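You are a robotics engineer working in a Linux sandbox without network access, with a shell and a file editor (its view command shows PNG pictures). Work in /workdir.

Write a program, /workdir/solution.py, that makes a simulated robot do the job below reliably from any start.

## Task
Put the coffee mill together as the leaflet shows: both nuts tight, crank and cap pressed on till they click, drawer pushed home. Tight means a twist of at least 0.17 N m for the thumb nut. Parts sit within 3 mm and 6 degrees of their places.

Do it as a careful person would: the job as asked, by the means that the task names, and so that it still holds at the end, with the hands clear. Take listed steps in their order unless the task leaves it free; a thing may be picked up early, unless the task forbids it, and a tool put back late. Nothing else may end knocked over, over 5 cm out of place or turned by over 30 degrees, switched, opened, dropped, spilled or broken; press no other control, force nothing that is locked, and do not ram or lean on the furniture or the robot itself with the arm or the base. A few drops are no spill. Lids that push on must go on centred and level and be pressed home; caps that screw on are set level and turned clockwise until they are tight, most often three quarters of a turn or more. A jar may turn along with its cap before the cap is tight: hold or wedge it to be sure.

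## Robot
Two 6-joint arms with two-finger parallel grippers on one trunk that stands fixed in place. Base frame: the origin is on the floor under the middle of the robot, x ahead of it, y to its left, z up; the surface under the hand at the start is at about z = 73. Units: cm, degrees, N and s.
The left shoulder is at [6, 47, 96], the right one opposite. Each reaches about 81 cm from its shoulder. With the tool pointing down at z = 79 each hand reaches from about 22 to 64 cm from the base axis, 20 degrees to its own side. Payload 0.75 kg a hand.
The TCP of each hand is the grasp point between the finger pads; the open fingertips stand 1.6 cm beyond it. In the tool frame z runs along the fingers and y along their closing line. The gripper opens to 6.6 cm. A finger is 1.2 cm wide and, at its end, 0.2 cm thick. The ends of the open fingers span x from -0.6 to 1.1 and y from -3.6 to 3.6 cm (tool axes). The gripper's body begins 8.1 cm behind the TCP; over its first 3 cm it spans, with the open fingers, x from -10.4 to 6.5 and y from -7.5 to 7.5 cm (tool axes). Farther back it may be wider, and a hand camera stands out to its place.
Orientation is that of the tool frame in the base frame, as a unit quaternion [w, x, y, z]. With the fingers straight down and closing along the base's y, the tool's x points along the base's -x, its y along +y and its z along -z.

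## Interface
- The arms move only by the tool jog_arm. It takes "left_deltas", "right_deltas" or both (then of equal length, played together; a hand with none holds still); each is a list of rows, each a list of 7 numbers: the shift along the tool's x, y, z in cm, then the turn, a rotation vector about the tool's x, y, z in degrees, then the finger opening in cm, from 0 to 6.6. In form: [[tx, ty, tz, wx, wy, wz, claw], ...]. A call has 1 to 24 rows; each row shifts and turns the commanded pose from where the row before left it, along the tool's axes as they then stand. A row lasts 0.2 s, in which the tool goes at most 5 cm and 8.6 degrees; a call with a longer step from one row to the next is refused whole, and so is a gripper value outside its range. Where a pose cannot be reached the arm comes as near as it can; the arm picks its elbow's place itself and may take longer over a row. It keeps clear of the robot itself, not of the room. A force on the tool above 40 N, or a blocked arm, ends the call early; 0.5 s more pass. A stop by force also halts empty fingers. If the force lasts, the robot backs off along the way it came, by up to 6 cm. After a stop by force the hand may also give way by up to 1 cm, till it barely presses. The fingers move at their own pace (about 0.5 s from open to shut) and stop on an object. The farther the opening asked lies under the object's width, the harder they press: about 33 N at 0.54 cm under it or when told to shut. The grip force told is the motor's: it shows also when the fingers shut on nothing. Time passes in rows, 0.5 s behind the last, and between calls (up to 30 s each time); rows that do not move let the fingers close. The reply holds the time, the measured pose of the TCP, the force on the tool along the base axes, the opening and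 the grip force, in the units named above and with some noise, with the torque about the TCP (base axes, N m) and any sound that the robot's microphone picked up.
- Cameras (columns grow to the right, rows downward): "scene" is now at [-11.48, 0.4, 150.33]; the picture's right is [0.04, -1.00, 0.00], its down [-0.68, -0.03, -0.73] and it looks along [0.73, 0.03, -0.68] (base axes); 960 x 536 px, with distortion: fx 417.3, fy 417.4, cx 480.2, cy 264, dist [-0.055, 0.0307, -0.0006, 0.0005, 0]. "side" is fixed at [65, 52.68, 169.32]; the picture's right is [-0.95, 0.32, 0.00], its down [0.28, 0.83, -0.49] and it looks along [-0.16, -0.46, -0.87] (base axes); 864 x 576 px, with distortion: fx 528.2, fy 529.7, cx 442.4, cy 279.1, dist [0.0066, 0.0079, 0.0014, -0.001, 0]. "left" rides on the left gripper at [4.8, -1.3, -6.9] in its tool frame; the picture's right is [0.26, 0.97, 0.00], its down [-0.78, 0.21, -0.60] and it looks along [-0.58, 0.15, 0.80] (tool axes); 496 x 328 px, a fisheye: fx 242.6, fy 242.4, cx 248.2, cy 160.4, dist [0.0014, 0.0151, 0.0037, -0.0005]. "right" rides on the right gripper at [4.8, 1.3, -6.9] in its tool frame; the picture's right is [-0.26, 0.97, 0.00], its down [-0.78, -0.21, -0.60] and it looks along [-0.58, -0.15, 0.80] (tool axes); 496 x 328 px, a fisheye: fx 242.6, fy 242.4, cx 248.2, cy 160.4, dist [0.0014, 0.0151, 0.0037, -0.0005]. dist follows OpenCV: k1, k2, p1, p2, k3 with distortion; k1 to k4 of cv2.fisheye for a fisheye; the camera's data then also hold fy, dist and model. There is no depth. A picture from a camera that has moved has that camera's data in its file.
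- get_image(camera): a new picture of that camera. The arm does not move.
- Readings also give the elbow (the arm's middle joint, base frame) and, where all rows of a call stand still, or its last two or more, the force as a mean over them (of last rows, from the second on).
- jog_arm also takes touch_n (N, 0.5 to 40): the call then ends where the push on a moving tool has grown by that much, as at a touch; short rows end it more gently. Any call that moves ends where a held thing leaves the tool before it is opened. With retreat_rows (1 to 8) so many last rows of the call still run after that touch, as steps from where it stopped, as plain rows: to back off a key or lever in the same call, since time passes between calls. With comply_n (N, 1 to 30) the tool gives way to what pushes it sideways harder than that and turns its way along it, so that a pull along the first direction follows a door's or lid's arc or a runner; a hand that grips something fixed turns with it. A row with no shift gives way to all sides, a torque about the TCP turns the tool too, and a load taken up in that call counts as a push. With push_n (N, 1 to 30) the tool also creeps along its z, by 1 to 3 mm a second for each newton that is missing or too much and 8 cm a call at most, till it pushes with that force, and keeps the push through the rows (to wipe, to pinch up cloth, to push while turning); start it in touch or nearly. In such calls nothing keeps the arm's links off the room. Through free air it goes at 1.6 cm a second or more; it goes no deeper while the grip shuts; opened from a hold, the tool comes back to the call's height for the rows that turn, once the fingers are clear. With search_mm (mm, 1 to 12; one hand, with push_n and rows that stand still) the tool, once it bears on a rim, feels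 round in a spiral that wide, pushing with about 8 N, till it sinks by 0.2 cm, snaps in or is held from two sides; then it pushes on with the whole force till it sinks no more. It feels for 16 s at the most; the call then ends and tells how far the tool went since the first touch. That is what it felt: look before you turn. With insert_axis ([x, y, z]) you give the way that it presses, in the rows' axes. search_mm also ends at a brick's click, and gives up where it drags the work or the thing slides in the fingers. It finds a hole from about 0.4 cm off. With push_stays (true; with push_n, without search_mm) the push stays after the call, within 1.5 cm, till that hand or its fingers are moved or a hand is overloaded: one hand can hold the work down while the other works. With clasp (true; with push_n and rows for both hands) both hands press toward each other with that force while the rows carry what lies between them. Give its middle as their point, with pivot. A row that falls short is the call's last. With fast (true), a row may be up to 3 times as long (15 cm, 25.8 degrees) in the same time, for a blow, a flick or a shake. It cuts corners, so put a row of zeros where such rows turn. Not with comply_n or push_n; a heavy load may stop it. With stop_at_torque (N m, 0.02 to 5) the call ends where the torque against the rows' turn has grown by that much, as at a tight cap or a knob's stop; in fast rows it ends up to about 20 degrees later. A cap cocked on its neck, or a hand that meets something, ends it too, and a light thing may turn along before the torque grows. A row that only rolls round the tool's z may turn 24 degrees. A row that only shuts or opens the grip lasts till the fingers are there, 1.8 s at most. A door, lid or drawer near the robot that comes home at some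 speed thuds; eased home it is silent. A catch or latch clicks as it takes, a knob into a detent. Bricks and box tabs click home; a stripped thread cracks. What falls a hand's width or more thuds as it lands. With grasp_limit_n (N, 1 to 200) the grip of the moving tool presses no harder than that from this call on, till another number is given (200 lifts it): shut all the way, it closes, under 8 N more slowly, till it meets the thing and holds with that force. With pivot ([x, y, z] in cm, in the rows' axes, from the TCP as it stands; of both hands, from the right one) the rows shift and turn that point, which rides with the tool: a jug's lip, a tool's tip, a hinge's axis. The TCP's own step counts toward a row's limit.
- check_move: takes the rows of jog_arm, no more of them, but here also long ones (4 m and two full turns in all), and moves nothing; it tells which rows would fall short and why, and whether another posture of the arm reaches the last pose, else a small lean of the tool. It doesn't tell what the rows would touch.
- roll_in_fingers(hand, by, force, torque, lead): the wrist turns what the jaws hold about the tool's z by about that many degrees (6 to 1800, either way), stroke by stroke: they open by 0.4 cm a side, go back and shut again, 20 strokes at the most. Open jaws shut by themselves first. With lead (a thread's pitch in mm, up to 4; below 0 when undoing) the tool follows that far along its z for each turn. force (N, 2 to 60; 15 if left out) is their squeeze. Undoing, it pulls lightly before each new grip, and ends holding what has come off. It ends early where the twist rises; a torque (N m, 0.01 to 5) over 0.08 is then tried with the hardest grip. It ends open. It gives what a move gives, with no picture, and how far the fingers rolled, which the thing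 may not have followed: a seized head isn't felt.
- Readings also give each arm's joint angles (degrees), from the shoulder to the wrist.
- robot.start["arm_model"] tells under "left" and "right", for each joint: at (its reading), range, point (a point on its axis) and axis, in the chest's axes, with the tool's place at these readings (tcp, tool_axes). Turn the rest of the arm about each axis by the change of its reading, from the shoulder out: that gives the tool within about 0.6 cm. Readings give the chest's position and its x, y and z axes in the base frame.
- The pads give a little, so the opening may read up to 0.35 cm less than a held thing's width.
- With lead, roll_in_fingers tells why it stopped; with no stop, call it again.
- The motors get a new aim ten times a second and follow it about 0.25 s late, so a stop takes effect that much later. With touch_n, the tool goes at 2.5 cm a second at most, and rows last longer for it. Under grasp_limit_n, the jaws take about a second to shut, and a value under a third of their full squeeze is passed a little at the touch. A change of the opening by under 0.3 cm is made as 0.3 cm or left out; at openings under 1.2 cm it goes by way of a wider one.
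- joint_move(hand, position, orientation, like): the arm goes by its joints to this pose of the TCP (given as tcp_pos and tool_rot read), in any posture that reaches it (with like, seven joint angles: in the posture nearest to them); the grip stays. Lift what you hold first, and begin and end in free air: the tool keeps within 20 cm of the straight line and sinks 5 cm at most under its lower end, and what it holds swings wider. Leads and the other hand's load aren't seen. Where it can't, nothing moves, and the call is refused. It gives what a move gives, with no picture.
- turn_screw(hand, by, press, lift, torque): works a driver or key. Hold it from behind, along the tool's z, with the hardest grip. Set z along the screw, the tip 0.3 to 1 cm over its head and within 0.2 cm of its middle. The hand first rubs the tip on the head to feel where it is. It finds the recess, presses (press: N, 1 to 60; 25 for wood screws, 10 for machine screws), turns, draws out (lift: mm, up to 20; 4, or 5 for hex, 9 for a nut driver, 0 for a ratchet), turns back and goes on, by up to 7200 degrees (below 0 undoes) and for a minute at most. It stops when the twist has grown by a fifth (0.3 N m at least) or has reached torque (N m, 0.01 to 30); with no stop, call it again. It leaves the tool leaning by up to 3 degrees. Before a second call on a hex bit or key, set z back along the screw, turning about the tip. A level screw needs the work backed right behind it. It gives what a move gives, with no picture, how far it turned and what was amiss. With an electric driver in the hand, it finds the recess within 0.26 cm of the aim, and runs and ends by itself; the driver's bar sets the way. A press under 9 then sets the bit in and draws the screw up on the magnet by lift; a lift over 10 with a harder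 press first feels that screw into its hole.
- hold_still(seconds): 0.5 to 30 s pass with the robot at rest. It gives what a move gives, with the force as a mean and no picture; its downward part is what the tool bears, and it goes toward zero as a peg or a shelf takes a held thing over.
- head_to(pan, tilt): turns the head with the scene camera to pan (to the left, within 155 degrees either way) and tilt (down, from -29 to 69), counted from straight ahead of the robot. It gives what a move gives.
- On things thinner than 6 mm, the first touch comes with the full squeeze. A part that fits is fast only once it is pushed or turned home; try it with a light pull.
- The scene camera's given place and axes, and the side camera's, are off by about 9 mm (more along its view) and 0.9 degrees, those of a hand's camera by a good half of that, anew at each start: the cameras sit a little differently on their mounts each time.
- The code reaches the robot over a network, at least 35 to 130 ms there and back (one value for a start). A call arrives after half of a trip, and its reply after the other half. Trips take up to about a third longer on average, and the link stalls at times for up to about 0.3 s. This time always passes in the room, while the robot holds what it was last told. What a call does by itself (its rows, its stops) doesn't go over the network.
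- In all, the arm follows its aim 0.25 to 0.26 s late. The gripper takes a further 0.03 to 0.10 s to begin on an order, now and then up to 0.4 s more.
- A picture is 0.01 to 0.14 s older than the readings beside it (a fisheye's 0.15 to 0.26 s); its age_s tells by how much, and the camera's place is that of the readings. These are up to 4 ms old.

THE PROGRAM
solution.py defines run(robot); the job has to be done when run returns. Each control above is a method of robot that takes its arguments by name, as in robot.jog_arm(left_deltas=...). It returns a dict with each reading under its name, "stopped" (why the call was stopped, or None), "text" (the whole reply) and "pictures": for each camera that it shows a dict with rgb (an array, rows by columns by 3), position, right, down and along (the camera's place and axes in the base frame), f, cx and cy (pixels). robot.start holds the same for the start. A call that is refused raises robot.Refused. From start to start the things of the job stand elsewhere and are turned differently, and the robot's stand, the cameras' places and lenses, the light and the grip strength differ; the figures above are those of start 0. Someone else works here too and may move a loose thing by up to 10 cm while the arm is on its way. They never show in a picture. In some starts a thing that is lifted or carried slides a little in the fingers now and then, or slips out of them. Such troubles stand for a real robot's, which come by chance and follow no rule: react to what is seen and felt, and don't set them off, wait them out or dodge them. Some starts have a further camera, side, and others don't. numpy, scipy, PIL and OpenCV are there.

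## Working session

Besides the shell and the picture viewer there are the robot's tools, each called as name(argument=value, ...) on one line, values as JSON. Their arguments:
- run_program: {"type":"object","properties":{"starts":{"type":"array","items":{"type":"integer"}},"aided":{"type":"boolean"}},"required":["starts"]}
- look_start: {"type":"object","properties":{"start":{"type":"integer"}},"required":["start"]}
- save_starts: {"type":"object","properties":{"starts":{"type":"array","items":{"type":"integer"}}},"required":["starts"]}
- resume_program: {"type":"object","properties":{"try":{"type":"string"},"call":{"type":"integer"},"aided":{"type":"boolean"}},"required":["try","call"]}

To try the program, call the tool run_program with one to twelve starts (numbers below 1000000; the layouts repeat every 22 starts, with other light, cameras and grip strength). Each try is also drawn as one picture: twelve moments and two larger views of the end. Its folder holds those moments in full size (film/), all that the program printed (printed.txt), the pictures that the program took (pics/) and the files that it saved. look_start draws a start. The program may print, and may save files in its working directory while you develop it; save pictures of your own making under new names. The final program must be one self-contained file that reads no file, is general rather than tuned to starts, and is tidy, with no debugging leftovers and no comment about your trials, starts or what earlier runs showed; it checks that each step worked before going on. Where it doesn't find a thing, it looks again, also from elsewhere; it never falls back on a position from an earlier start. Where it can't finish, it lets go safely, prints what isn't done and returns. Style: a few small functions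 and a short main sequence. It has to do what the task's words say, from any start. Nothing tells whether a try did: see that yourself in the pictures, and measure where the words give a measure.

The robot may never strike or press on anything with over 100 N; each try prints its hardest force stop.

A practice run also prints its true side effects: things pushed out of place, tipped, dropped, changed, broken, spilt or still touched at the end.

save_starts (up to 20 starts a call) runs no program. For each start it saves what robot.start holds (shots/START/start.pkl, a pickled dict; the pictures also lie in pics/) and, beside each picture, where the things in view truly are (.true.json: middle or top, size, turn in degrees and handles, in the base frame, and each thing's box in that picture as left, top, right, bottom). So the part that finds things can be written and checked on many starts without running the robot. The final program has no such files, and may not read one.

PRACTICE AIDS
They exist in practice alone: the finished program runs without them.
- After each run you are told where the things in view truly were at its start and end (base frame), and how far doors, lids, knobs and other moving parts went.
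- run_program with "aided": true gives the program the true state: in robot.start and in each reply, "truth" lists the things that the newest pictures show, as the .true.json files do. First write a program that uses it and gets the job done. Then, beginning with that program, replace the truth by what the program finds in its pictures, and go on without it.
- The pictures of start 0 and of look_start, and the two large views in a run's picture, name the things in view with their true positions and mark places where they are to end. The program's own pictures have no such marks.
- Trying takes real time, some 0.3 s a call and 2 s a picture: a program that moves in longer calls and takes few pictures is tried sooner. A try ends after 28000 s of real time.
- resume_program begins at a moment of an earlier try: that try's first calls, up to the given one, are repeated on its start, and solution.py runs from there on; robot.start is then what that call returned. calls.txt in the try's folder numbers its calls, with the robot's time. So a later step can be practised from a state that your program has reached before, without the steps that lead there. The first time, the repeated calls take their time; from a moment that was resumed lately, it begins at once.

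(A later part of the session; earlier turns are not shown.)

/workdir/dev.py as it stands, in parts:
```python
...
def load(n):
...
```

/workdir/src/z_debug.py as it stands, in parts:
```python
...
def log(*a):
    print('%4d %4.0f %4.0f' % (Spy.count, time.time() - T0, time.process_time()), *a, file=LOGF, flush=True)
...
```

run_program(starts=[101,123,111,112,113,115,116,117,121,103,108,109], aided=true)

```text
start 101: the program ran to its end; ended at 2728 s after 1582 calls; force stops 0; side effects: none; picture: runs/042_start101/film.png
truly, at the start (base frame, cm): burr spindle middle [62.4, 28.6, 79.5], turned -67.0 degrees; burr ring middle [50.0, 17.0, 75.3], turned -90.0 degrees; bean hopper middle [64.0, -35.2, 77.2], turned -144.0 degrees; hopper lid middle [51.2, -31.7, 75.4], turned -178.0 degrees; setting collar middle [40.7, -7.9, 74.5], turned -140.0 degrees; grounds drawer middle [50.1, -19.1, 76.4], turned 49.0 degrees; thumb nut middle [47.8, -40.6, 74.0], turned -111.0 degrees; thumb nut middle [42.1, -1.9, 75.3], turned 48.0 degrees; mill crank middle [62.9, 14.6, 75.6], turned 92.0 degrees; spindle cap middle [64.8, -6.9, 75.4], turned -26.0 degrees; mill box middle [55.5, -4.5, 79.1], turned -90.0 degrees; coffee mill board middle [54.5, -4.5, 73.7], turned -90.0 degrees
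truly, at the end (base frame, cm): burr spindle middle [56.1, -4.9, 87.1], turned -158.0 degrees; burr ring middle [56.1, -4.7, 83.6], turned -174.0 degrees; bean hopper middle [56.1, -4.8, 84.8], turned -46.0 degrees; hopper lid middle [56.1, -4.9, 87.7], turned 169.0 degrees; setting collar middle [56.1, -5.0, 89.2], turned 129.0 degrees; grounds drawer middle [53.3, -4.7, 77.4], turned -90.0 degrees; thumb nut middle [51.7, -0.4, 83.3], turned -34.0 degrees; thumb nut middle [60.4, -9.3, 83.3], turned 86.0 degrees; mill crank middle [56.0, -8.8, 91.5], turned -91.0 degrees; spindle cap middle [56.1, -5.1, 92.0], turned -58.0 degrees
Setback: the drawer would not go in.
done

start 123: the program ran to its end; ended at 2617 s after 1461 calls; force stops 0; side effects: none; picture: runs/042_start123/film.png
truly, at the start (base frame, cm): burr spindle middle [62.4, 28.6, 79.5], turned -67.0 degrees; burr ring middle [50.0, 17.0, 75.3], turned -90.0 degrees; bean hopper middle [64.0, -35.2, 77.2], turned -144.0 degrees; hopper lid middle [51.2, -31.7, 75.4], turned -178.0 degrees; setting collar middle [40.7, -7.9, 74.5], turned -140.0 degrees; grounds drawer middle [50.1, -19.1, 76.4], turned 49.0 degrees; thumb nut middle [47.8, -40.6, 74.0], turned -111.0 degrees; thumb nut middle [42.1, -1.9, 75.3], turned 48.0 degrees; mill crank middle [62.9, 14.6, 75.6], turned 92.0 degrees; spindle cap middle [64.8, -6.9, 75.4], turned -26.0 degrees; mill box middle [55.5, -4.5, 79.1], turned -90.0 degrees; coffee mill board middle [54.5, -4.5, 73.7], turned -90.0 degrees
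truly, at the end (base frame, cm): burr spindle middle [56.2, -5.0, 87.1], turned -24.0 degrees; burr ring middle [56.2, -4.8, 83.6], turned -159.0 degrees; bean hopper middle [56.2, -4.9, 84.8], turned -45.0 degrees; hopper lid middle [56.2, -5.0, 87.7], turned 160.0 degrees; setting collar middle [56.2, -5.1, 89.2], turned 133.0 degrees; grounds drawer middle [53.5, -4.7, 77.4], turned -90.0 degrees; thumb nut middle [60.6, -9.2, 83.3], turned 28.0 degrees; thumb nut middle [51.8, -0.4, 83.3], turned 27.0 degrees; mill crank middle [56.8, -8.9, 91.4], turned -82.0 degrees; spindle cap middle [56.2, -5.2, 92.1], turned -55.0 degrees
done

start 111: the program ran to its end; ended at 2329 s after 1357 calls; force stops 0; side effects: none; picture: runs/042_start111/film.png
truly, at the start (base frame, cm): burr spindle middle [62.4, 26.7, 79.5], turned -98.0 degrees; burr ring middle [50.8, 29.4, 75.3], turned 32.0 degrees; bean hopper middle [54.5, -19.5, 77.2], turned 0.0 degrees; hopper lid middle [68.4, -29.0, 74.9], turned 98.0 degrees; setting collar middle [40.6, -19.6, 74.5], turned 63.0 degrees; grounds drawer middle [39.9, 14.0, 76.0], turned 177.0 degrees; thumb nut middle [44.5, -28.2, 75.3], turned -166.0 degrees; thumb nut middle [58.6, -38.0, 75.3], turned 157.0 degrees; mill crank middle [56.9, 33.0, 74.9], turned -75.0 degrees; spindle cap middle [42.7, -32.5, 75.4], turned -120.0 degrees; mill box middle [55.5, -4.5, 79.1], turned -90.0 degrees
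truly, at the end (base frame, cm): burr spindle middle [55.0, -4.7, 87.1], turned -157.0 degrees; burr ring middle [55.0, -4.6, 83.6], turned 87.0 degrees; bean hopper middle [55.0, -4.6, 84.8], turned -50.0 degrees; hopper lid middle [55.0, -4.7, 87.7], turned 168.0 degrees; setting collar middle [55.0, -4.8, 89.2], turned -30.0 degrees; grounds drawer middle [52.3, -4.3, 77.4], turned -96.0 degrees; thumb nut middle [59.0, -9.4, 83.3], turned -87.0 degrees; thumb nut middle [51.1, 0.2, 83.3], turned -179.0 degrees; mill crank middle [54.5, -8.6, 91.4], turned -97.0 degrees; spindle cap middle [55.0, -4.9, 92.1], turned -136.0 degrees
done

start 112: the program ran to its end; ended at 2286 s after 1361 calls; force stops 0; side effects: none; picture: runs/042_start112/film.png
truly, at the start (base frame, cm): burr spindle middle [66.4, 23.8, 79.5], turned 142.0 degrees; burr ring middle [52.8, 24.7, 75.3], turned 73.0 degrees; bean hopper middle [54.5, -14.5, 77.2], turned 0.0 degrees; hopper lid middle [67.0, -23.7, 75.4], turned 80.0 degrees; setting collar middle [42.4, -12.7, 75.1], turned -35.0 degrees; grounds drawer middle [39.8, 4.0, 76.1], turned -26.0 degrees; thumb nut middle [53.2, -27.4, 75.3], turned -16.0 degrees; thumb nut middle [62.3, -29.7, 75.3], turned -167.0 degrees; mill crank middle [55.3, 38.6, 74.6], turned -14.0 degrees; spindle cap middle [49.6, -9.0, 75.4], turned -130.0 degrees; mill box middle [55.5, 0.5, 79.1], turned -90.0 degrees; coffee mill board middle [54.5, 0.5, 73.7], turned -90.0 degrees
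truly, at the end (base frame, cm): burr spindle middle [55.8, 0.3, 87.1], turned 52.0 degrees; burr ring middle [55.8, 0.4, 83.6], turned -34.0 degrees; bean hopper middle [55.8, 0.4, 84.8], turned -45.0 degrees; hopper lid middle [55.8, 0.4, 87.7], turned 120.0 degrees; setting collar middle [55.8, 0.3, 89.2], turned -113.0 degrees; grounds drawer middle [53.0, 0.4, 77.4], turned -90.0 degrees; thumb nut middle [60.2, -4.0, 83.3], turned -67.0 degrees; thumb nut middle [51.4, 4.9, 83.3], turned 109.0 degrees; mill crank middle [55.8, -3.5, 91.5], turned -90.0 degrees; spindle cap middle [55.8, 0.3, 92.0], turned 162.0 degrees
done

start 113: the program ran to its end; ended at 2545 s after 1496 calls; force stops 0; side effects: none; picture: runs/042_start113/film.png
truly, at the start (base frame, cm): burr spindle middle [65.2, 13.4, 79.5], turned -159.0 degrees; burr ring middle [41.6, 13.7, 75.3], turned 161.0 degrees; bean hopper middle [51.0, -22.5, 77.2], turned 166.0 degrees; hopper lid middle [62.5, -45.5, 74.9], turned 142.0 degrees; setting collar middle [66.8, -19.7, 75.1], turned 59.0 degrees; grounds drawer middle [41.7, -6.2, 76.4], turned 1.0 degrees; thumb nut middle [45.4, -39.9, 75.3], turned -77.0 degrees; thumb nut middle [61.5, -32.2, 75.3], turned 45.0 degrees; mill crank middle [58.4, 20.7, 75.6], turned 95.0 degrees; spindle cap middle [55.1, -38.9, 75.4], turned -163.0 degrees; mill box middle [55.5, -9.5, 79.1], turned -90.0 degrees; coffee mill board middle [54.5, -9.5, 73.7], turned -90.0 degrees
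truly, at the end (base frame, cm): burr spindle middle [55.7, -9.5, 87.1], turned -131.0 degrees; burr ring middle [55.7, -9.4, 83.6], turned 115.0 degrees; bean hopper middle [55.7, -9.4, 84.8], turned 130.0 degrees; hopper lid middle [55.7, -9.5, 87.7], turned -157.0 degrees; setting collar middle [55.7, -9.6, 89.2], turned -6.0 degrees; grounds drawer middle [52.9, -9.1, 77.4], turned -94.0 degrees; thumb nut middle [51.6, -4.7, 83.3], turned 145.0 degrees; thumb nut middle [59.7, -14.1, 83.3], turned 117.0 degrees; mill crank middle [55.6, -13.4, 91.5], turned -92.0 degrees; spindle cap middle [55.7, -9.7, 92.0], turned -165.0 degrees
Setback: the thumb nut is not on its stud.
Setback: the thumb nut is not on its stud.
Setback: the thumb nut is not on its stud.
done

start 115: the program ran to its end; ended at 2534 s after 1533 calls; force stops 0; side effects: none; picture: runs/042_start115/film.png
truly, at the start (base frame, cm): burr spindle middle [55.7, 34.1, 79.5], turned -9.0 degrees; burr ring middle [40.7, 19.6, 74.9], turned -65.0 degrees; bean hopper middle [39.6, -17.9, 76.6], turned -78.0 degrees; hopper lid middle [64.7, -29.5, 75.4], turned 37.0 degrees; setting collar middle [42.6, -33.3, 75.1], turned -156.0 degrees; grounds drawer middle [51.4, 13.4, 76.4], turned -90.0 degrees; thumb nut middle [45.9, -6.4, 75.3], turned -33.0 degrees; thumb nut middle [57.2, -30.0, 75.3], turned -128.0 degrees; mill crank middle [53.4, 28.2, 75.6], turned -164.0 degrees; spindle cap middle [67.2, -14.6, 75.4], turned -165.0 degrees; coffee filter pot middle [44.5, 88.0, 75.5], turned -90.0 degrees; filter lid middle [35.5, 92.5, 75.0], turned -90.0 degrees; mill box middle [55.5, 0.5, 79.1], turned -90.0 degrees; tall cup middle [55.0, 87.0, 76.9],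 turned -90.0 degrees; coffee mill board middle [54.5, 0.5, 73.7], turned -90.0 degrees; filter press plate middle [39.0, 101.0, 75.4], turned -90.0 degrees
truly, at the end (base frame, cm): burr spindle middle [56.0, 0.1, 87.1], turned -7.0 degrees; burr ring middle [56.0, 0.2, 83.6], turned 109.0 degrees; bean hopper middle [56.0, 0.2, 84.8], turned 137.0 degrees; hopper lid middle [56.0, 0.1, 87.7], turned 131.0 degrees; setting collar middle [56.0, 0.1, 89.2], turned 161.0 degrees; grounds drawer middle [53.2, 0.0, 77.4], turned -88.0 degrees; thumb nut middle [51.4, 4.4, 83.3], turned -47.0 degrees; thumb nut middle [60.5, -4.1, 83.3], turned -163.0 degrees; mill crank middle [55.9, -3.7, 91.5], turned -91.0 degrees; spindle cap middle [56.0, 0.0, 92.0], turned 166.0 degrees
done

start 116: the program ran to its end; ended at 2343 s after 1382 calls; force stops 0; side effects: none; picture: runs/042_start116/film.png
truly, at the start (base frame, cm): burr spindle middle [61.7, 28.5, 79.5], turned 180.0 degrees; burr ring middle [42.0, 5.0, 75.3], turned 9.0 degrees; bean hopper middle [57.9, -13.9, 77.2], turned -6.0 degrees; hopper lid middle [64.5, -34.2, 75.4], turned -72.0 degrees; setting collar middle [40.4, -4.0, 74.4], turned -97.0 degrees; grounds drawer middle [53.1, 19.9, 76.4], turned 106.0 degrees; thumb nut middle [49.5, -26.2, 75.3], turned -137.0 degrees; thumb nut middle [65.3, -23.2, 75.3], turned 35.0 degrees; mill crank middle [53.7, 30.0, 76.1], turned 0.0 degrees; spindle cap middle [47.7, -15.9, 75.4], turned -110.0 degrees; mill box middle [55.5, 0.5, 79.1], turned -90.0 degrees; coffee mill board middle [54.5, 0.5, 73.7], turned -90.0 degrees
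truly, at the end (base frame, cm): burr spindle middle [55.8, 0.4, 87.1], turned 76.0 degrees; burr ring middle [55.7, 0.4, 83.6], turned -85.0 degrees; bean hopper middle [55.7, 0.5, 84.8], turned -47.0 degrees; hopper lid middle [55.8, 0.4, 87.7], turned 31.0 degrees; setting collar middle [55.8, 0.3, 89.2], turned -157.0 degrees; grounds drawer middle [53.0, 0.5, 77.4], turned -92.0 degrees; thumb nut middle [60.0, -4.0, 83.3], turned -59.0 degrees; thumb nut middle [51.4, 5.0, 83.3], turned 26.0 degrees; mill crank middle [55.6, -3.5, 91.5], turned -93.0 degrees; spindle cap middle [55.8, 0.2, 92.0], turned -57.0 degrees
done

start 117: the program ran to its end; ended at 2506 s after 1492 calls; force stops 0; side effects: none; picture: runs/042_start117/film.png
truly, at the start (base frame, cm): burr spindle middle [59.3, 32.4, 78.0], turned -7.0 degrees; burr ring middle [45.3, 21.1, 75.3], turned -176.0 degrees; bean hopper middle [54.5, -19.5, 77.2], turned 0.0 degrees; hopper lid middle [68.4, -32.2, 74.9], turned -63.0 degrees; setting collar middle [48.8, -37.4, 75.1], turned 96.0 degrees; grounds drawer middle [40.1, 10.7, 76.1], turned -133.0 degrees; thumb nut middle [67.1, -20.8, 75.3], turned -102.0 degrees; thumb nut middle [37.9, -15.5, 73.8], turned -91.0 degrees; mill crank middle [58.6, 21.0, 75.6], turned 86.0 degrees; spindle cap middle [59.0, -34.9, 75.4], turned -142.0 degrees; mill box middle [55.5, -4.5, 79.1], turned -90.0 degrees; coffee mill board middle [54.5, -4.5, 73.7], turned -90.0 degrees
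truly, at the end (base frame, cm): burr spindle middle [55.9, -5.2, 87.1], turned -67.0 degrees; burr ring middle [55.9, -5.1, 83.6], turned -98.0 degrees; bean hopper middle [55.9, -5.1, 84.8], turned -45.0 degrees; hopper lid middle [55.9, -5.2, 87.7], turned -73.0 degrees; setting collar middle [55.9, -5.3, 89.2], turned 73.0 degrees; grounds drawer middle [53.1, -5.0, 77.4], turned -90.0 degrees; thumb nut middle [51.5, -0.7, 83.3], turned -179.0 degrees; thumb nut middle [60.3, -9.5, 83.3], turned 76.0 degrees; mill crank middle [56.0, -9.1, 91.5], turned -89.0 degrees; spindle cap middle [55.9, -5.4, 92.0], turned 147.0 degrees
done

start 121: the program ran to its end; ended at 2913 s after 1636 calls; force stops 0; side effects: none; picture: runs/042_start121/film.png
truly, at the start (base frame, cm): burr spindle middle [54.8, 13.2, 79.5], turned -40.0 degrees; burr ring middle [48.1, 29.2, 75.3], turned 78.0 degrees; bean hopper middle [56.2, -15.9, 77.2], turned -177.0 degrees; hopper lid middle [41.7, -27.4, 75.4], turned -55.0 degrees; setting collar middle [61.8, -36.1, 75.1], turned -151.0 degrees; grounds drawer middle [42.6, -1.6, 76.4], turned -5.0 degrees; thumb nut middle [54.5, -35.0, 75.3], turned -65.0 degrees; thumb nut middle [49.6, -26.0, 75.3], turned -120.0 degrees; mill crank middle [57.2, 24.1, 75.6], turned -73.0 degrees; spindle cap middle [56.0, -26.9, 75.4], turned -64.0 degrees; mill box middle [55.5, -4.5, 79.1], turned -90.0 degrees; coffee mill board middle [54.5, -4.5, 73.7], turned -90.0 degrees
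truly, at the end (base frame, cm): burr spindle middle [55.2, -5.3, 87.1], turned -133.0 degrees; burr ring middle [55.1, -5.2, 83.6], turned -14.0 degrees; bean hopper middle [55.1, -5.3, 84.8], turned 128.0 degrees; hopper lid middle [55.2, -5.3, 87.7], turned 3.0 degrees; setting collar middle [55.2, -5.3, 89.2], turned 152.0 degrees; grounds drawer middle [52.5, -4.7, 77.4], turned -97.0 degrees; thumb nut middle [59.0, -10.1, 83.3], turned -136.0 degrees; thumb nut middle [51.4, -0.3, 83.3], turned 119.0 degrees; mill crank middle [54.7, -9.1, 91.5], turned -98.0 degrees; spindle cap middle [55.2, -5.4, 92.0], turned -140.0 degrees
Setback: the burr ring slipped out of the fingers.
Setback: the right arm was stopped in row 5 (right hand): the held thing left the tool.
Setback: the thumb nut is not on its stud.
Setback: the right arm was stopped in row 8 (right hand): the held thing left the tool.
done

start 103: the program ran to its end; ended at 2498 s after 1463 calls; force stops 0; side effects: none; picture: runs/042_start103/film.png
truly, at the start (base frame, cm): burr spindle middle [56.4, 32.2, 78.0], turned -81.0 degrees; burr ring middle [46.3, 21.2, 75.3], turned 64.0 degrees; bean hopper middle [56.5, -17.5, 77.2], turned -165.0 degrees; hopper lid middle [68.5, -28.4, 74.9], turned 110.0 degrees; setting collar middle [63.1, -35.1, 75.1], turned -2.0 degrees; grounds drawer middle [51.3, 8.4, 76.4], turned -90.0 degrees; thumb nut middle [70.8, -19.3, 73.8], turned 119.0 degrees; thumb nut middle [44.3, -1.7, 75.3], turned -43.0 degrees; mill crank middle [61.1, 23.7, 75.6], turned 115.0 degrees; spindle cap middle [49.4, -26.2, 75.4], turned -177.0 degrees; mill box middle [55.5, -4.5, 79.1], turned -90.0 degrees; coffee mill board middle [54.5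, -4.5, 73.7], turned -90.0 degrees
truly, at the end (base frame, cm): burr spindle middle [55.6, -4.6, 87.1], turned -35.0 degrees; burr ring middle [55.5, -4.5, 83.6], turned 4.0 degrees; bean hopper middle [55.6, -4.5, 84.8], turned 134.0 degrees; hopper lid middle [55.6, -4.6, 87.7], turned 105.0 degrees; setting collar middle [55.6, -4.6, 89.2], turned 15.0 degrees; grounds drawer middle [52.8, -4.4, 77.4], turned -91.0 degrees; thumb nut middle [59.9, -9.0, 83.3], turned -31.0 degrees; thumb nut middle [51.2, 0.0, 83.3], turned -78.0 degrees; mill crank middle [55.6, -8.5, 91.5], turned -90.0 degrees; spindle cap middle [55.6, -4.7, 92.0], turned 108.0 degrees
done

start 108: the program ran to its end; ended at 2448 s after 1393 calls; force stops 0; side effects: none; picture: runs/042_start108/film.png
truly, at the start (base frame, cm): burr spindle middle [58.1, 27.9, 78.0], turned -123.0 degrees; burr ring middle [45.9, 11.3, 75.3], turned 80.0 degrees; bean hopper middle [56.6, -25.6, 77.2], turned 64.0 degrees; hopper lid middle [50.8, -42.2, 75.4], turned 152.0 degrees; setting collar middle [44.5, -30.0, 75.1], turned -120.0 degrees; grounds drawer middle [42.2, 1.4, 76.4], turned 1.0 degrees; thumb nut middle [67.2, -33.8, 75.3], turned -131.0 degrees; thumb nut middle [42.9, -15.6, 75.3], turned 44.0 degrees; mill crank middle [57.6, 18.4, 75.6], turned -155.0 degrees; spindle cap middle [65.2, -18.8, 75.4], turned 18.0 degrees; mill box middle [55.5, -9.5, 79.1], turned -90.0 degrees; coffee mill board middle [54.5, -9.5, 73.7], turned -90.0 degrees
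truly, at the end (base frame, cm): burr spindle middle [55.4, -9.9, 87.1], turned 166.0 degrees; burr ring middle [55.4, -9.8, 83.6], turned 19.0 degrees; bean hopper middle [55.4, -9.8, 84.8], turned -50.0 degrees; hopper lid middle [55.4, -9.9, 87.7], turned 77.0 degrees; setting collar middle [55.4, -9.9, 89.2], turned 14.0 degrees; grounds drawer middle [52.6, -9.4, 77.4], turned -96.0 degrees; thumb nut middle [51.4, -5.0, 83.3], turned 137.0 degrees; thumb nut middle [59.3, -14.6, 83.3], turned 97.0 degrees; mill crank middle [55.0, -13.7, 91.5], turned -96.0 degrees; spindle cap middle [55.4, -10.1, 92.1], turned -53.0 degrees
Setback: the thumb nut is not on its stud.
done

start 109: the program ran to its end; ended at 2296 s after 1366 calls; force stops 0; side effects: none; picture: runs/042_start109/film.png
truly, at the start (base frame, cm): burr spindle middle [60.3, 21.9, 79.5], turned -28.0 degrees; burr ring middle [45.3, -3.9, 75.3], turned 11.0 degrees; bean hopper middle [54.5, -24.5, 77.2], turned 0.0 degrees; hopper lid middle [40.6, -21.3, 74.9], turned 135.0 degrees; setting collar middle [68.4, -32.9, 74.5], turned 142.0 degrees; grounds drawer middle [44.5, 19.5, 76.4], turned -16.0 degrees; thumb nut middle [54.6, -31.3, 75.3], turned 165.0 degrees; thumb nut middle [65.8, -43.1, 75.3], turned 44.0 degrees; mill crank middle [55.3, 27.8, 74.1], turned 177.0 degrees; spindle cap middle [42.8, -13.6, 75.4], turned 38.0 degrees; mill box middle [55.5, -9.5, 79.1], turned -90.0 degrees
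truly, at the end (base frame, cm): burr spindle middle [55.5, -10.5, 87.1], turned -12.0 degrees; burr ring middle [55.4, -10.3, 83.6], turned 90.0 degrees; bean hopper middle [55.4, -10.4, 84.8], turned -49.0 degrees; hopper lid middle [55.4, -10.5, 87.7], turned -40.0 degrees; setting collar middle [55.5, -10.5, 89.2], turned -135.0 degrees; grounds drawer middle [52.7, -10.0, 77.4], turned -94.0 degrees; thumb nut middle [59.5, -15.0, 83.3], turned 111.0 degrees; thumb nut middle [51.4, -5.6, 83.3], turned -41.0 degrees; mill crank middle [55.2, -14.3, 91.4], turned -94.0 degrees; spindle cap middle [55.5, -10.7, 92.1], turned 132.0 degrees; mill box middle [55.5, -10.3, 79.1], turned -94.0 degrees
done
```

```bash
cd /workdir; cp -r src bak/src_0012; grep -c retrack runs/042_start*/log.txt; for r in 113 121 108; do echo == $r; grep -v "jog\|followed\|stroke" runs/042_start$r/log.txt | grep -B5 -A0 "TROUBLE in screw_down" | cut -c1-230; done
```

```text
runs/042_start101/log.txt:5
runs/042_start103/log.txt:4
runs/042_start108/log.txt:4
runs/042_start109/log.txt:3
runs/042_start111/log.txt:7
runs/042_start112/log.txt:2
runs/042_start113/log.txt:15
runs/042_start115/log.txt:9
runs/042_start116/log.txt:1
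runs/042_start117/log.txt:1
runs/042_start121/log.txt:1
runs/042_start123/log.txt:2
== 113
 399  923  118 > screw_down 
 404  931  118 > share_work 
 411  939  120   eased False 4 [-0.02 -0.05 -1.93] left [-0.12 -0.11 -1.15 -0.26  0.37 -0.14]
 417  956  121   retrack [-0.07  0.06 -0.04] 1.4 s box 0.46 [('pindle', 48, 0.34), ('hopper', 178, 0.54), ('mb nut', 96, 0.28)]
 417  956  121   nut z 0.29 sup 0.28 true [-4.3  4.4  9.4] tilt 0 yaw -176.0 err [-0.12  0.07 -0.31] box 0.46 mill [-0.11  0.06  0.87]
 417  956  121 TROUBLE in screw_down the thumb nut is not on its stud
--
 546 1364  139   nut z 0.26 sup 0.64 true [-4.5  4.3  9. ] tilt 0 yaw -137.0 err [0.04 0.12 0.05] box 0.46 mill [ 0.07  0.22 -1.02]
 557 1419  141   retrack [0.17 0.13 0.17] 1.7 s box 0.46 [('pindle', 46, 0.21), ('hopper', 117, 0.51), ('mb nut', 113, 0.61)]
 557 1419  141   nut z 0.20 sup 0.61 true [-4.4  4.4  9. ] tilt 0 yaw 19.0 err [-0.06  0.02 -0.  ] box 0.46 mill [ 0.24  0.34 -0.85]
 568 1476  143   retrack [-0.16 -0.04 -0.81] 1.8 s box 0.47 [('pindle', 44, 0.32), ('hopper', 109, 0.42), ('mb nut', 112, 0.27)]
 568 1476  143   nut z -0.06 sup 0.27 true [-4.5  4.3  8.9] tilt 0 yaw 173.0 err [ 0.01  0.1  -0.17] box 0.47 mill [ 0.08  0.31 -1.66]
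 568 1476  143 TROUBLE in screw_down the thumb nut is not on its stud
--
 604 1537  148   nut z 0.12 sup 0.63 true [-4.5  4.3  8.9] tilt 0 yaw 173.0 err [0.01 0.1  0.02] box 0.42 mill [ 0.23  0.42 -1.41]
 609 1545  148   eased True 5 [ 0.02  0.13 -1.56] left [ 0.02 -0.06 -0.06 -0.06 -0.05 -0.08]
 620 1586  149   nut z 0.16 sup 0.63 true [-4.5  4.3  8.9] tilt 0 yaw 176.0 err [0.02 0.09 0.05] box 0.44 mill [ 0.12  0.35 -1.69]
 631 1637  149   nut z 0.10 sup 0.60 true [-4.4  4.4  8.8] tilt 0 yaw -22.0 err [-0.08  0.1   0.1 ] box 0.39 mill [ 0.12  0.33 -2.04]
 642 1682  150   nut z -0.09 sup 0.26 true [-4.4  4.5  8.8] tilt 0 yaw 151.0 err [-0.08 -0.02 -0.09] box 0.43 mill [ 0.12  0.41 -2.1 ]
 642 1682  150 TROUBLE in screw_down the thumb nut is not on its stud
== 121
 886 2205  176   nut z 0.16 sup 0.77 true [ 4.4 -4.4  8.9] tilt 0 yaw -94.0 err [-0.   -0.06  0.06] box 0.53 mill [ 0.1  -0.02 -2.62]
 897 2260  177   nut z 0.11 sup 0.80 true [ 4.4 -4.4  8.8] tilt 0 yaw 66.0 err [-0.   -0.07  0.11] box 0.52 mill [ 0.09 -0.05 -2.74]
 908 2312  177   nut z 0.05 sup 0.79 true [ 4.3 -4.4  8.8] tilt 0 yaw -125.0 err [ 0.1  -0.06  0.05] box 0.51 mill [ 0.06 -0.06 -2.98]
 919 2357  179   retrack [-0.48 -0.51  4.9 ] 1.7 s box 0.28 [('hopper', 235, 0.63), ('mb nut', 94, 0.17)]
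 919 2357  179   nut z -0.03 sup 0.17 true [ 4.5 -4.4  8.8] tilt 0 yaw -131.0 err [-0.04 -0.05 -0.03] box 0.28 mill [-0.41 -0.57  1.91]
 919 2357  179 TROUBLE in screw_down the thumb nut is not on its stud
== 108
 406  926  118   eased True 7 [ 0.09  0.06 -1.65] left [-0.   -0.04  0.02 -0.12  0.07 -0.07]
 417  962  119   nut z 0.63 sup 0.68 true [-4.4  4.4  9.4] tilt 0 yaw 178.0 err [-0.04  0.04  0.03] box 0.58 mill [-0.01  0.16 -0.66]
 428 1018  120   retrack [0.05 0.04 0.19] 1.5 s box 0.58 [('pindle', 48, 0.36), ('hopper', 120, 0.6), ('mb nut', 115, 0.65)]
 428 1018  120   nut z 0.57 sup 0.65 true [-4.4  4.4  9.3] tilt 0 yaw -20.0 err [-0.06  0.02  0.06] box 0.58 mill [ 0.04  0.2  -0.46]
 439 1075  122   nut z 0.37 sup 0.28 true [-4.4  4.4  9.3] tilt 0 yaw 141.0 err [-0.07  0.01 -0.14] box 0.59 mill [ 0.06  0.22 -0.63]
 439 1075  122 TROUBLE in screw_down the thumb nut is not on its stud
```

```bash
cd /workdir && grep -v "jog\|followed\|stroke\|study\|eased" runs/042_start123/log.txt | sed -n '/CHECKPOINT 7/,$p' | sed 's/lean.*mill/mill/' | cut -c1-220
```

```text
 999 2672  153 CHECKPOINT 7 call 999
 999 2672  153 > assemble 
 999 2672  153 > locate 
1005 2679  153   overview mill [0.5  0.14 0.72] sup 0.63 board [55.92 -4.73 74.55] true [0.5 0.2 1. ]
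1013 2687  155   identify mill crank True sup 0.48 like 0.38 [61.59 10.59 75.53] tilt 83.7@-1 yaw 89.4 true [ 7.1 18.9  1.1] tilt 85 yaw 90.0 err [-0.27  0.04  0.09]
1013 2687  155 > fetch 
1013 2692  157 > pick left mill crank tilt 36 az -82 v depth 0.45
1024 2702  157 > lift 
1026 2704  157 > set_down 
1036 2714  157 > let_go 
1039 2716  157 > locate 
1043 2720  158   overview mill [0.49 0.14 0.71] sup 0.63 board [55.93 -4.73 74.55] true [0.5 0.2 1. ]
1051 2727  159   identify mill crank True sup 0.55 like 0.30 [27.49 -0.24 74.05] tilt 83.9@-60 yaw 30.4 true [-24.8   4.8  -0.4] tilt 85 yaw 30.0 err [-0.03  0.11  0.11]
1051 2730  161 > pick right mill crank tilt 42 az 120 v depth 0.90
1061 2737  161 > lift 
1063 2739  161 > set_down 
1072 2747  162 > let_go 
1075 2749  162 > locate 
1079 2753  162   overview mill [0.54 0.14 0.78] sup 0.64 board [55.92 -4.73 74.55] true [0.5 0.2 1. ]
1086 2761  163   identify mill crank True sup 0.66 like 0.53 [34.84  1.78 73.1 ] tilt 1.5@134 yaw -150.4 true [-24.8   4.9   0.1] tilt 0 yaw -150.0 err [-0.1  -0.3   0.04]
1086 2761  164 > pick left mill crank tilt 55 az -104 v depth 0.45
1100 2770  164 > lift 
1102 2773  164 > insert 
1106 2782  165 > pass_gate 2.22
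1112 2792  166   measure mill crank off [-0.3   0.1   3.69  1.14  0.29  1.42] sup 0.52 box 0.59 mill [0.5  0.23 1.49] true [-0.2 -3.7 20.5] tilt 1 yaw -87.0 err [-0.09  0.03  0.11]
1118 2800  168   measure mill crank off [-0.09  0.17  2.37  0.07  0.73  0.31] sup 0.52 box 0.61 mill [0.49 0.25 1.54] true [-0.1 -3.6 19.3] tilt 1 yaw -88.0 err [-0.01  0.03  0.06]
1123 2807  169   measure mill crank off [ 0.04 -0.12  1.82 -0.08  0.8  -0.29] sup 0.51 box 0.61 mill [0.44 0.27 1.57] true [ 0.  -3.8 18.8] tilt 0 yaw -88.0 err [-0.07  0.01  0.02]
1125 2813  171   measure mill crank off [-0.07  0.    1.74  0.02  0.98 -0.12] sup 0.51 box 0.61 mill [0.45 0.27 1.49] true [-0.1 -3.7 18.7] tilt 0 yaw -88.0 err [ 0.02 -0.07  0.03]
1136 2829  173   measure mill crank off [ 0.03 -0.09  0.19  0.16 -0.18  0.67] sup 0.55 box 0.65 mill [0.46 0.26 1.49] true [ 0.1 -3.8 17.1] tilt 0 yaw -88.0 err [-0.06 -0.06  0.08]
1136 2829  173 > let_go 
1141 2837  173   sits mill crank True [0.08 0.16] sup 0.60 364 true [ 0.1 -4.  17.1] tilt 1 yaw -87.0 err [-0.13  0.23 -0.02]
1141 2837  173 > press_home 
1149 2845  173   top [ 0.16 -0.06  0.09  2.42 -2.05  1.88] sup 0.55 true [ 0.1 -4.  17.1] tilt 1 yaw -87.0 err [ 0.1   0.11 -0.17]
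1172 2866  174   pressed 1 13 right tilt 36 az 36 [6.1, 6.9, 24.7]
1174 2868  174 CHECKPOINT 8 call 1174
1174 2868  174 > assemble 
1174 2868  174 > locate 
1177 2872  174   overview mill [0.55 0.15 0.76] sup 0.64 board [55.92 -4.74 74.55] true [0.5 0.2 1. ]
1183 2880  176   identify spindle cap True sup 0.65 like 0.63 [65.34 -7.14 74.55] tilt 0.3@-160 yaw 16.9 true [ 8.8 -2.8  0.9] tilt 0 yaw -26.0 err [0.1  0.17 0.01]
1183 2880  176 > fetch 
1183 2880  176 > shove 6
1213 2922  176 > locate 
1217 2926  177   overview mill [0.63 6.31 0.24] sup 0.60 board [55.92 -4.72 74.55] true [0.6 6.4 0. ]
1226 2939  178   identify spindle cap True sup 0.78 like 0.65 [65.25 -7.27 74.55] tilt 0.5@88 yaw -162.3 true [ 8.7 -8.8  0.9] tilt 0 yaw -26.0 err [-0.01 -0.    0.01]
1226 2939  179 > pick right spindle cap tilt 54 az 53 v depth 0.45
1240 2949  179 > lift 
1242 2951  179 > insert 
1246 2958  179 > pass_gate 1.0
1252 2966  180   measure spindle cap off [ 0.12  0.01  2.2  -0.49 -0.   -1.94] sup 0.72 box 0.48 mill [0.57 6.13 1.59] true [ 0.2 -0.1 19.6] tilt 1 yaw -57.0 err [-0.02  0.24  0.1 ]
1255 2969  180   measure spindle cap off [-0.03  0.13  1.15 -1.08  0.2  -1.72] sup 0.70 box 0.46 mill [0.52 6.08 2.15] true [-0.1 -0.1 18.6] tilt 2 yaw -56.0 err [0.04 0.26 0.05]
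1261 2975  181   measure spindle cap off [-0.02 -0.12  0.29 -0.08 -0.12 -0.19] sup 0.69 box 0.50 mill [0.48 6.11 2.39] true [-0.1 -0.3 17.7] tilt 1 yaw -54.0 err [0.07 0.2  0.09]
1263 2977  181   measure spindle cap off [-0.02 -0.11  0.3  -0.03 -0.38 -0.16] sup 0.69 box 0.48 mill [0.48 6.12 2.35] true [-0.1 -0.3 17.7] tilt 1 yaw -54.0 err [0.07 0.19 0.1 ]
1265 2979  182   measure spindle cap off [-0.02 -0.11  0.3  -0.01 -0.39 -0.18] sup 0.68 box 0.51 mill [0.48 6.12 2.39] true [-0.1 -0.3 17.8] tilt 1 yaw -54.0 err [0.07 0.19 0.  ]
1265 2980  182 > let_go 
1270 2985  182   sits spindle cap True [0.21 0.22] sup 0.73 105 true [ 0.  -0.4 17.7] tilt 2 yaw -54.0 err [0.   0.4  0.01]
1270 2985  182 > press_home 
1277 2991  182   top [-0.06 -0.09  0.2   1.   -0.01 -0.  ] sup 0.73 true [ 0.  -0.4 17.7] tilt 2 yaw -54.0 err [-0.06  0.29 -0.  ]
1300 3009  182   pressed 1 12 left tilt 43 az -40 [7.3, -7.0, 20.4]
1302 3010  182 CHECKPOINT 9 call 1302
1302 3010  182 > assemble 
1302 3010  182 > locate 
1305 3013  183   overview mill [0.65 6.31 0.4 ] sup 0.63 board [55.92 -4.72 74.55] true [0.6 6.4 0. ]
1310 3019  184   identify grounds drawer True sup 0.61 like 0.52 [ 43.76 -15.25  74.63] tilt 0.9@54 yaw 65.4 true [ -7.4 -19.2   1.9] tilt 0 yaw 66.0 err [-0.26  0.01  0.12]
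1310 3019  184 > fetch 
1310 3019  184 > pick right grounds drawer tilt 18 az 158 ^ depth 0.90
1322 3025  184 > lift 
1324 3027  184 > insert 
1333 3040  185   measure grounds drawer off [-10.21  -0.43   0.47  -2.76   1.74  -5.9 ] sup 0.56 box 0.52 mill [0.62 6.36 0.06] true [-12.7   0.3   3.6] tilt 2 yaw -95.0 err [-0.09 -0.12 -0.07]
1343 3045  186   measure grounds drawer off [-9.02 -0.25  0.28  0.48  0.21 -5.68] sup 0.53 box 0.51 mill [ 0.55  6.37 -0.18] true [-11.7   0.4   3.3] tilt 2 yaw -95.0 err [ 0.03 -0.21 -0.09]
1357 3057  186   measure grounds drawer off [-7.26 -0.06 -0.06 -1.39  0.16 -6.85] sup 0.49 box 0.49 mill [ 0.57  6.35 -0.25] true [-9.8  0.6  2.9] tilt 0 yaw -97.0 err [-0.09 -0.05 -0.05]
1359 3059  187   measure grounds drawer off [-7.23 -0.06 -0.03 -1.53 -0.02 -6.83] sup 0.49 box 0.49 mill [ 0.55  6.35 -0.25] true [-9.8  0.6  2.9] tilt 0 yaw -97.0 err [-0.06 -0.05 -0.05]
1373 3072  187   measure grounds drawer off [-4.33  0.01  0.02 -1.74 -0.45 -0.  ] sup 0.51 box 0.53 mill [ 0.61  6.35 -0.17] true [-6.9  0.1  3. ] tilt 0 yaw -90.0 err [-0.13 -0.09 -0.12]
1373 3072  187 > let_go 
1378 3076  187   sits grounds drawer True [4.25 0.32] sup 0.58 377 true [-7.   0.   2.9] tilt 2 yaw -90.0 err [ 0.07 -0.   -0.  ]
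1378 3076  188 > push_home 
1421 3114  189   gap 0.06 sup 0.56 234 2 true [-2.7  0.   2.9] tilt 0 yaw -90.0 err [-0.02  0.07 -0.02]
1421 3114  189 CHECKPOINT 10 call 1421
1426 3120  189   overview mill [0.6  6.3  0.27] sup 0.61 board [55.92 -4.72 74.55] true [0.6 6.4 0. ]
1426 3120  189 > shove -6.303709475709783
1461 3163  190   overview mill [ 0.68 -0.38 -0.07] sup 0.59 board [55.93 -4.74 74.55] true [ 0.7 -0.3  0. ]
```

```bash
cd /workdir && cat > t_b.py <<'EOF'
import pickle,glob,sys
for r in sorted(glob.glob('runs/04[12]_start*')):
    out=[]
    for k in (8,9,10):
        try: T=pickle.load(open(f'{r}/ck_{k}.pkl','rb'))['truth']
        except Exception: continue
        out.append((T['mill crank'][0]['yaw'],T['mill box'][0]['yaw'],T['burr spindle'][0]['yaw']))
    l=[x for x in open(r+'/log.txt') if 'sits mill crank' in x]
    print(r,l[-1].split('yaw')[1].split()[0],out)
EOF
python3 t_b.py; grep "jog" runs/042_start123/log.txt | awk '$1>1149 && $1<1175' | cut -c1-170
```

```text
runs/041_start66 -94.0 [(-94.0, -93.0, -87.0), (-94.0, -93.0, -86.0), (-94.0, -93.0, -87.0)]
runs/041_start70 -95.0 [(-95.0, -95.0, -38.0), (-95.0, -95.0, -39.0), (-95.0, -95.0, -39.0)]
runs/041_start74 -91.0 [(-91.0, -91.0, 105.0), (-91.0, -91.0, 106.0), (-91.0, -91.0, 105.0)]
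runs/041_start75 -90.0 [(-90.0, -88.0, -3.0), (-90.0, -88.0, -3.0), (-90.0, -88.0, -3.0)]
runs/041_start76 -90.0 [(-92.0, -90.0, -157.0), (-92.0, -90.0, -157.0), (-92.0, -90.0, -156.0)]
runs/041_start78 -91.0 [(-93.0, -91.0, 54.0), (-92.0, -91.0, 54.0), (-92.0, -91.0, 54.0)]
runs/041_start79 -95.0 [(-96.0, -95.0, -62.0)]
runs/041_start80 -99.0 [(-98.0, -100.0, -3.0), (-100.0, -100.0, -5.0), (-100.0, -100.0, -5.0)]
runs/041_start82 -103.0 [(-104.0, -99.0, -16.0), (-103.0, -99.0, -15.0), (-103.0, -99.0, -15.0)]
runs/041_start83 -89.0 [(-89.0, -89.0, 111.0), (-90.0, -89.0, 110.0), (-89.0, -89.0, 111.0)]
runs/041_start84 -93.0 [(-94.0, -94.0, -176.0), (-94.0, -94.0, -176.0), (-94.0, -94.0, -176.0)]
runs/041_start85 -93.0 [(-94.0, -93.0, -68.0), (-94.0, -93.0, -67.0), (-94.0, -93.0, -68.0)]
runs/042_start101 -89.0 [(-90.0, -89.0, -156.0), (-91.0, -90.0, -157.0), (-91.0, -90.0, -158.0)]
runs/042_start103 -91.0 [(-91.0, -91.0, -35.0), (-90.0, -91.0, -35.0), (-90.0, -91.0, -35.0)]
runs/042_start108 -96.0 [(-96.0, -96.0, 166.0), (-96.0, -96.0, 166.0), (-96.0, -96.0, 166.0)]
runs/042_start109 -95.0 [(-95.0, -94.0, -12.0), (-94.0, -94.0, -12.0), (-94.0, -94.0, -12.0)]
runs/042_start111 -96.0 [(-96.0, -96.0, -156.0), (-98.0, -96.0, -157.0), (-97.0, -96.0, -157.0)]
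runs/042_start112 -90.0 [(-91.0, -90.0, 51.0), (-90.0, -90.0, 52.0), (-90.0, -90.0, 52.0)]
runs/042_start113 -95.0 [(-92.0, -94.0, -131.0), (-92.0, -94.0, -131.0), (-92.0, -94.0, -131.0)]
runs/042_start115 -92.0 [(-93.0, -90.0, -8.0), (-93.0, -90.0, -8.0), (-91.0, -88.0, -7.0)]
runs/042_start116 -91.0 [(-92.0, -92.0, 77.0), (-92.0, -92.0, 77.0), (-93.0, -92.0, 76.0)]
runs/042_start117 -89.0 [(-89.0, -90.0, -67.0), (-88.0, -90.0, -67.0), (-89.0, -90.0, -67.0)]
runs/042_start121 -98.0 [(-98.0, -97.0, -133.0), (-98.0, -97.0, -133.0), (-98.0, -97.0, -133.0)]
runs/042_start123 -87.0 [(-87.0, -89.0, -29.0), (-83.0, -90.0, -25.0), (-83.0, -90.0, -25.0)]
1150 2846  174    jog r 1 claw 3.0  pos [55.65, -3.92, 94.22] F [1.7, 3.1, 2.8] M [-0.2, 0.09, -0.04] gap 2.97 0.1 
1151 2846  174    jog r 1 claw 3.0  pos [55.77, -4.09, 93.97] F [1.3, 2.2, 3.3] M [-0.22, 0.08, -0.04] gap 2.97 0.0 
1152 2846  174    jog r 1 claw 3.0  pos [55.74, -4.08, 93.85] F [1.7, 1.9, 2.7] M [-0.17, 0.1, -0.01] gap 2.97 0.0 
1153 2847  174    jog r 1 claw 3.0  pos [55.76, -4.11, 93.78] F [-2.0, -0.2, 2.6] M [-0.15, 0.11, -0.02] gap 2.97 0.1 
1154 2847  174    jog r 2 claw 1.2  pos [55.87, -4.2, 93.76] F [-1.1, -0.6, 1.7] M [-0.08, 0.21, -0.02] gap 1.15 0.0 
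1155 2847  174    jog r 1 claw 1.2  pos [55.79, -4.05, 93.65] F [-1.2, -0.2, 3.1] M [-0.19, 0.12, 0.02] gap 1.15 0.0 
1156 2848  174    jog r 1 claw 1.2  pos [55.73, -4.11, 93.21] F [0.5, 0.6, 1.8] M [-0.06, 0.11, 0.02] gap 1.15 0.0 
1157 2848  174    jog r 1 claw 1.2  pos [55.77, -4.12, 93.2] F [1.3, 2.4, 2.6] M [-0.08, 0.21, -0.02] gap 1.15 0.0 
1158 2849  174    jog r 1 claw 1.2  pos [55.82, -4.07, 93.12] F [2.9, 2.0, 4.8] M [-0.07, 0.2, -0.05] gap 1.18 0.6 
1159 2850  174    jog r 1 claw 1.2  pos [55.8, -3.93, 93.08] F [5.9, 3.8, 5.7] M [-0.03, 0.2, -0.04] gap 1.18 0.1 
1160 2852  174    jog r 1 claw 1.2  pos [55.9, -3.81, 93.05] F [5.7, 4.9, 10.4] M [-0.08, 0.28, -0.04] gap 1.18 0.7 
1161 2853  174    jog r 1 claw 1.2  pos [55.82, -3.88, 93.06] F [-3.8, -3.2, 8.7] M [0.15, -0.12, 0.0] gap 1.18 0.2 
1162 2855  174    jog r 1 claw 1.2  pos [55.8, -3.87, 93.05] F [-1.7, -1.7, 11.2] M [0.23, -0.06, 0.03] gap 1.18 0.0 
1163 2856  174    jog r 1 claw 1.2  pos [55.85, -3.85, 93.07] F [-6.7, -6.8, 8.8] M [0.23, -0.11, 0.02] gap 1.18 0.4 
1164 2857  174    jog r 1 claw 1.2  pos [55.88, -3.84, 93.06] F [-7.6, -6.7, 11.5] M [0.08, -0.13, 0.03] gap 1.18 0.2 
1165 2858  174    jog r 1 claw 1.2  pos [55.88, -3.82, 93.06] F [0.2, 1.6, 14.5] M [0.11, 0.11, 0.0] gap 1.18 0.1 
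1166 2859  174    jog r 1 claw 1.2  pos [55.83, -3.88, 93.04] F [-6.7, -5.2, 13.7] M [0.09, -0.13, 0.04] gap 1.18 0.2 
1167 2860  174    jog r 1 claw 1.2  pos [55.85, -3.86, 93.04] F [2.0, 1.2, 16.7] M [-0.15, 0.14, -0.05] gap 1.18 0.2 
1168 2861  174    jog r 1 claw 1.2  pos [55.89, -3.79, 93.01] F [3.3, 3.3, 21.2] M [-0.08, 0.28, -0.02] gap 1.18 0.2 
1169 2862  174    jog r 1 claw 1.2  pos [55.87, -3.82, 93.0] F [-0.7, -0.9, 20.2] M [0.22, -0.01, -0.03] gap 1.18 0.1 
1170 2863  174    jog r 1 claw 1.2  pos [55.84, -3.85, 93.01] F [-1.2, 0.0, 20.1] M [0.21, 0.01, -0.02] gap 1.18 0.3 
1171 2864  174    jog r 1 claw 1.2  pos [55.83, -3.85, 92.92] F [6.1, 6.9, 24.7] M [-0.03, 0.24, -0.03] gap 1.18 0.2 !!['heard: snap']
1172 2866  174    jog r 3 claw 1.2  pos [55.76, -3.84, 92.97] F [11.2, 9.2, 2.5] M [-0.13, 0.24, -0.02] gap 1.18 0.3 
1173 2867  174    jog r 2 claw 3.0  pos [55.66, -3.8, 92.93] F [7.9, 7.9, -0.1] M [-0.04, -0.06, 0.01] gap 2.97 0.1 
1174 2868  174    jog r 6 claw 3.0  pos [55.58, -3.8, 96.95] F [2.2, 1.6, -5.0] M [0.05, -0.2, 0.03] gap 2.97 0.1 
```

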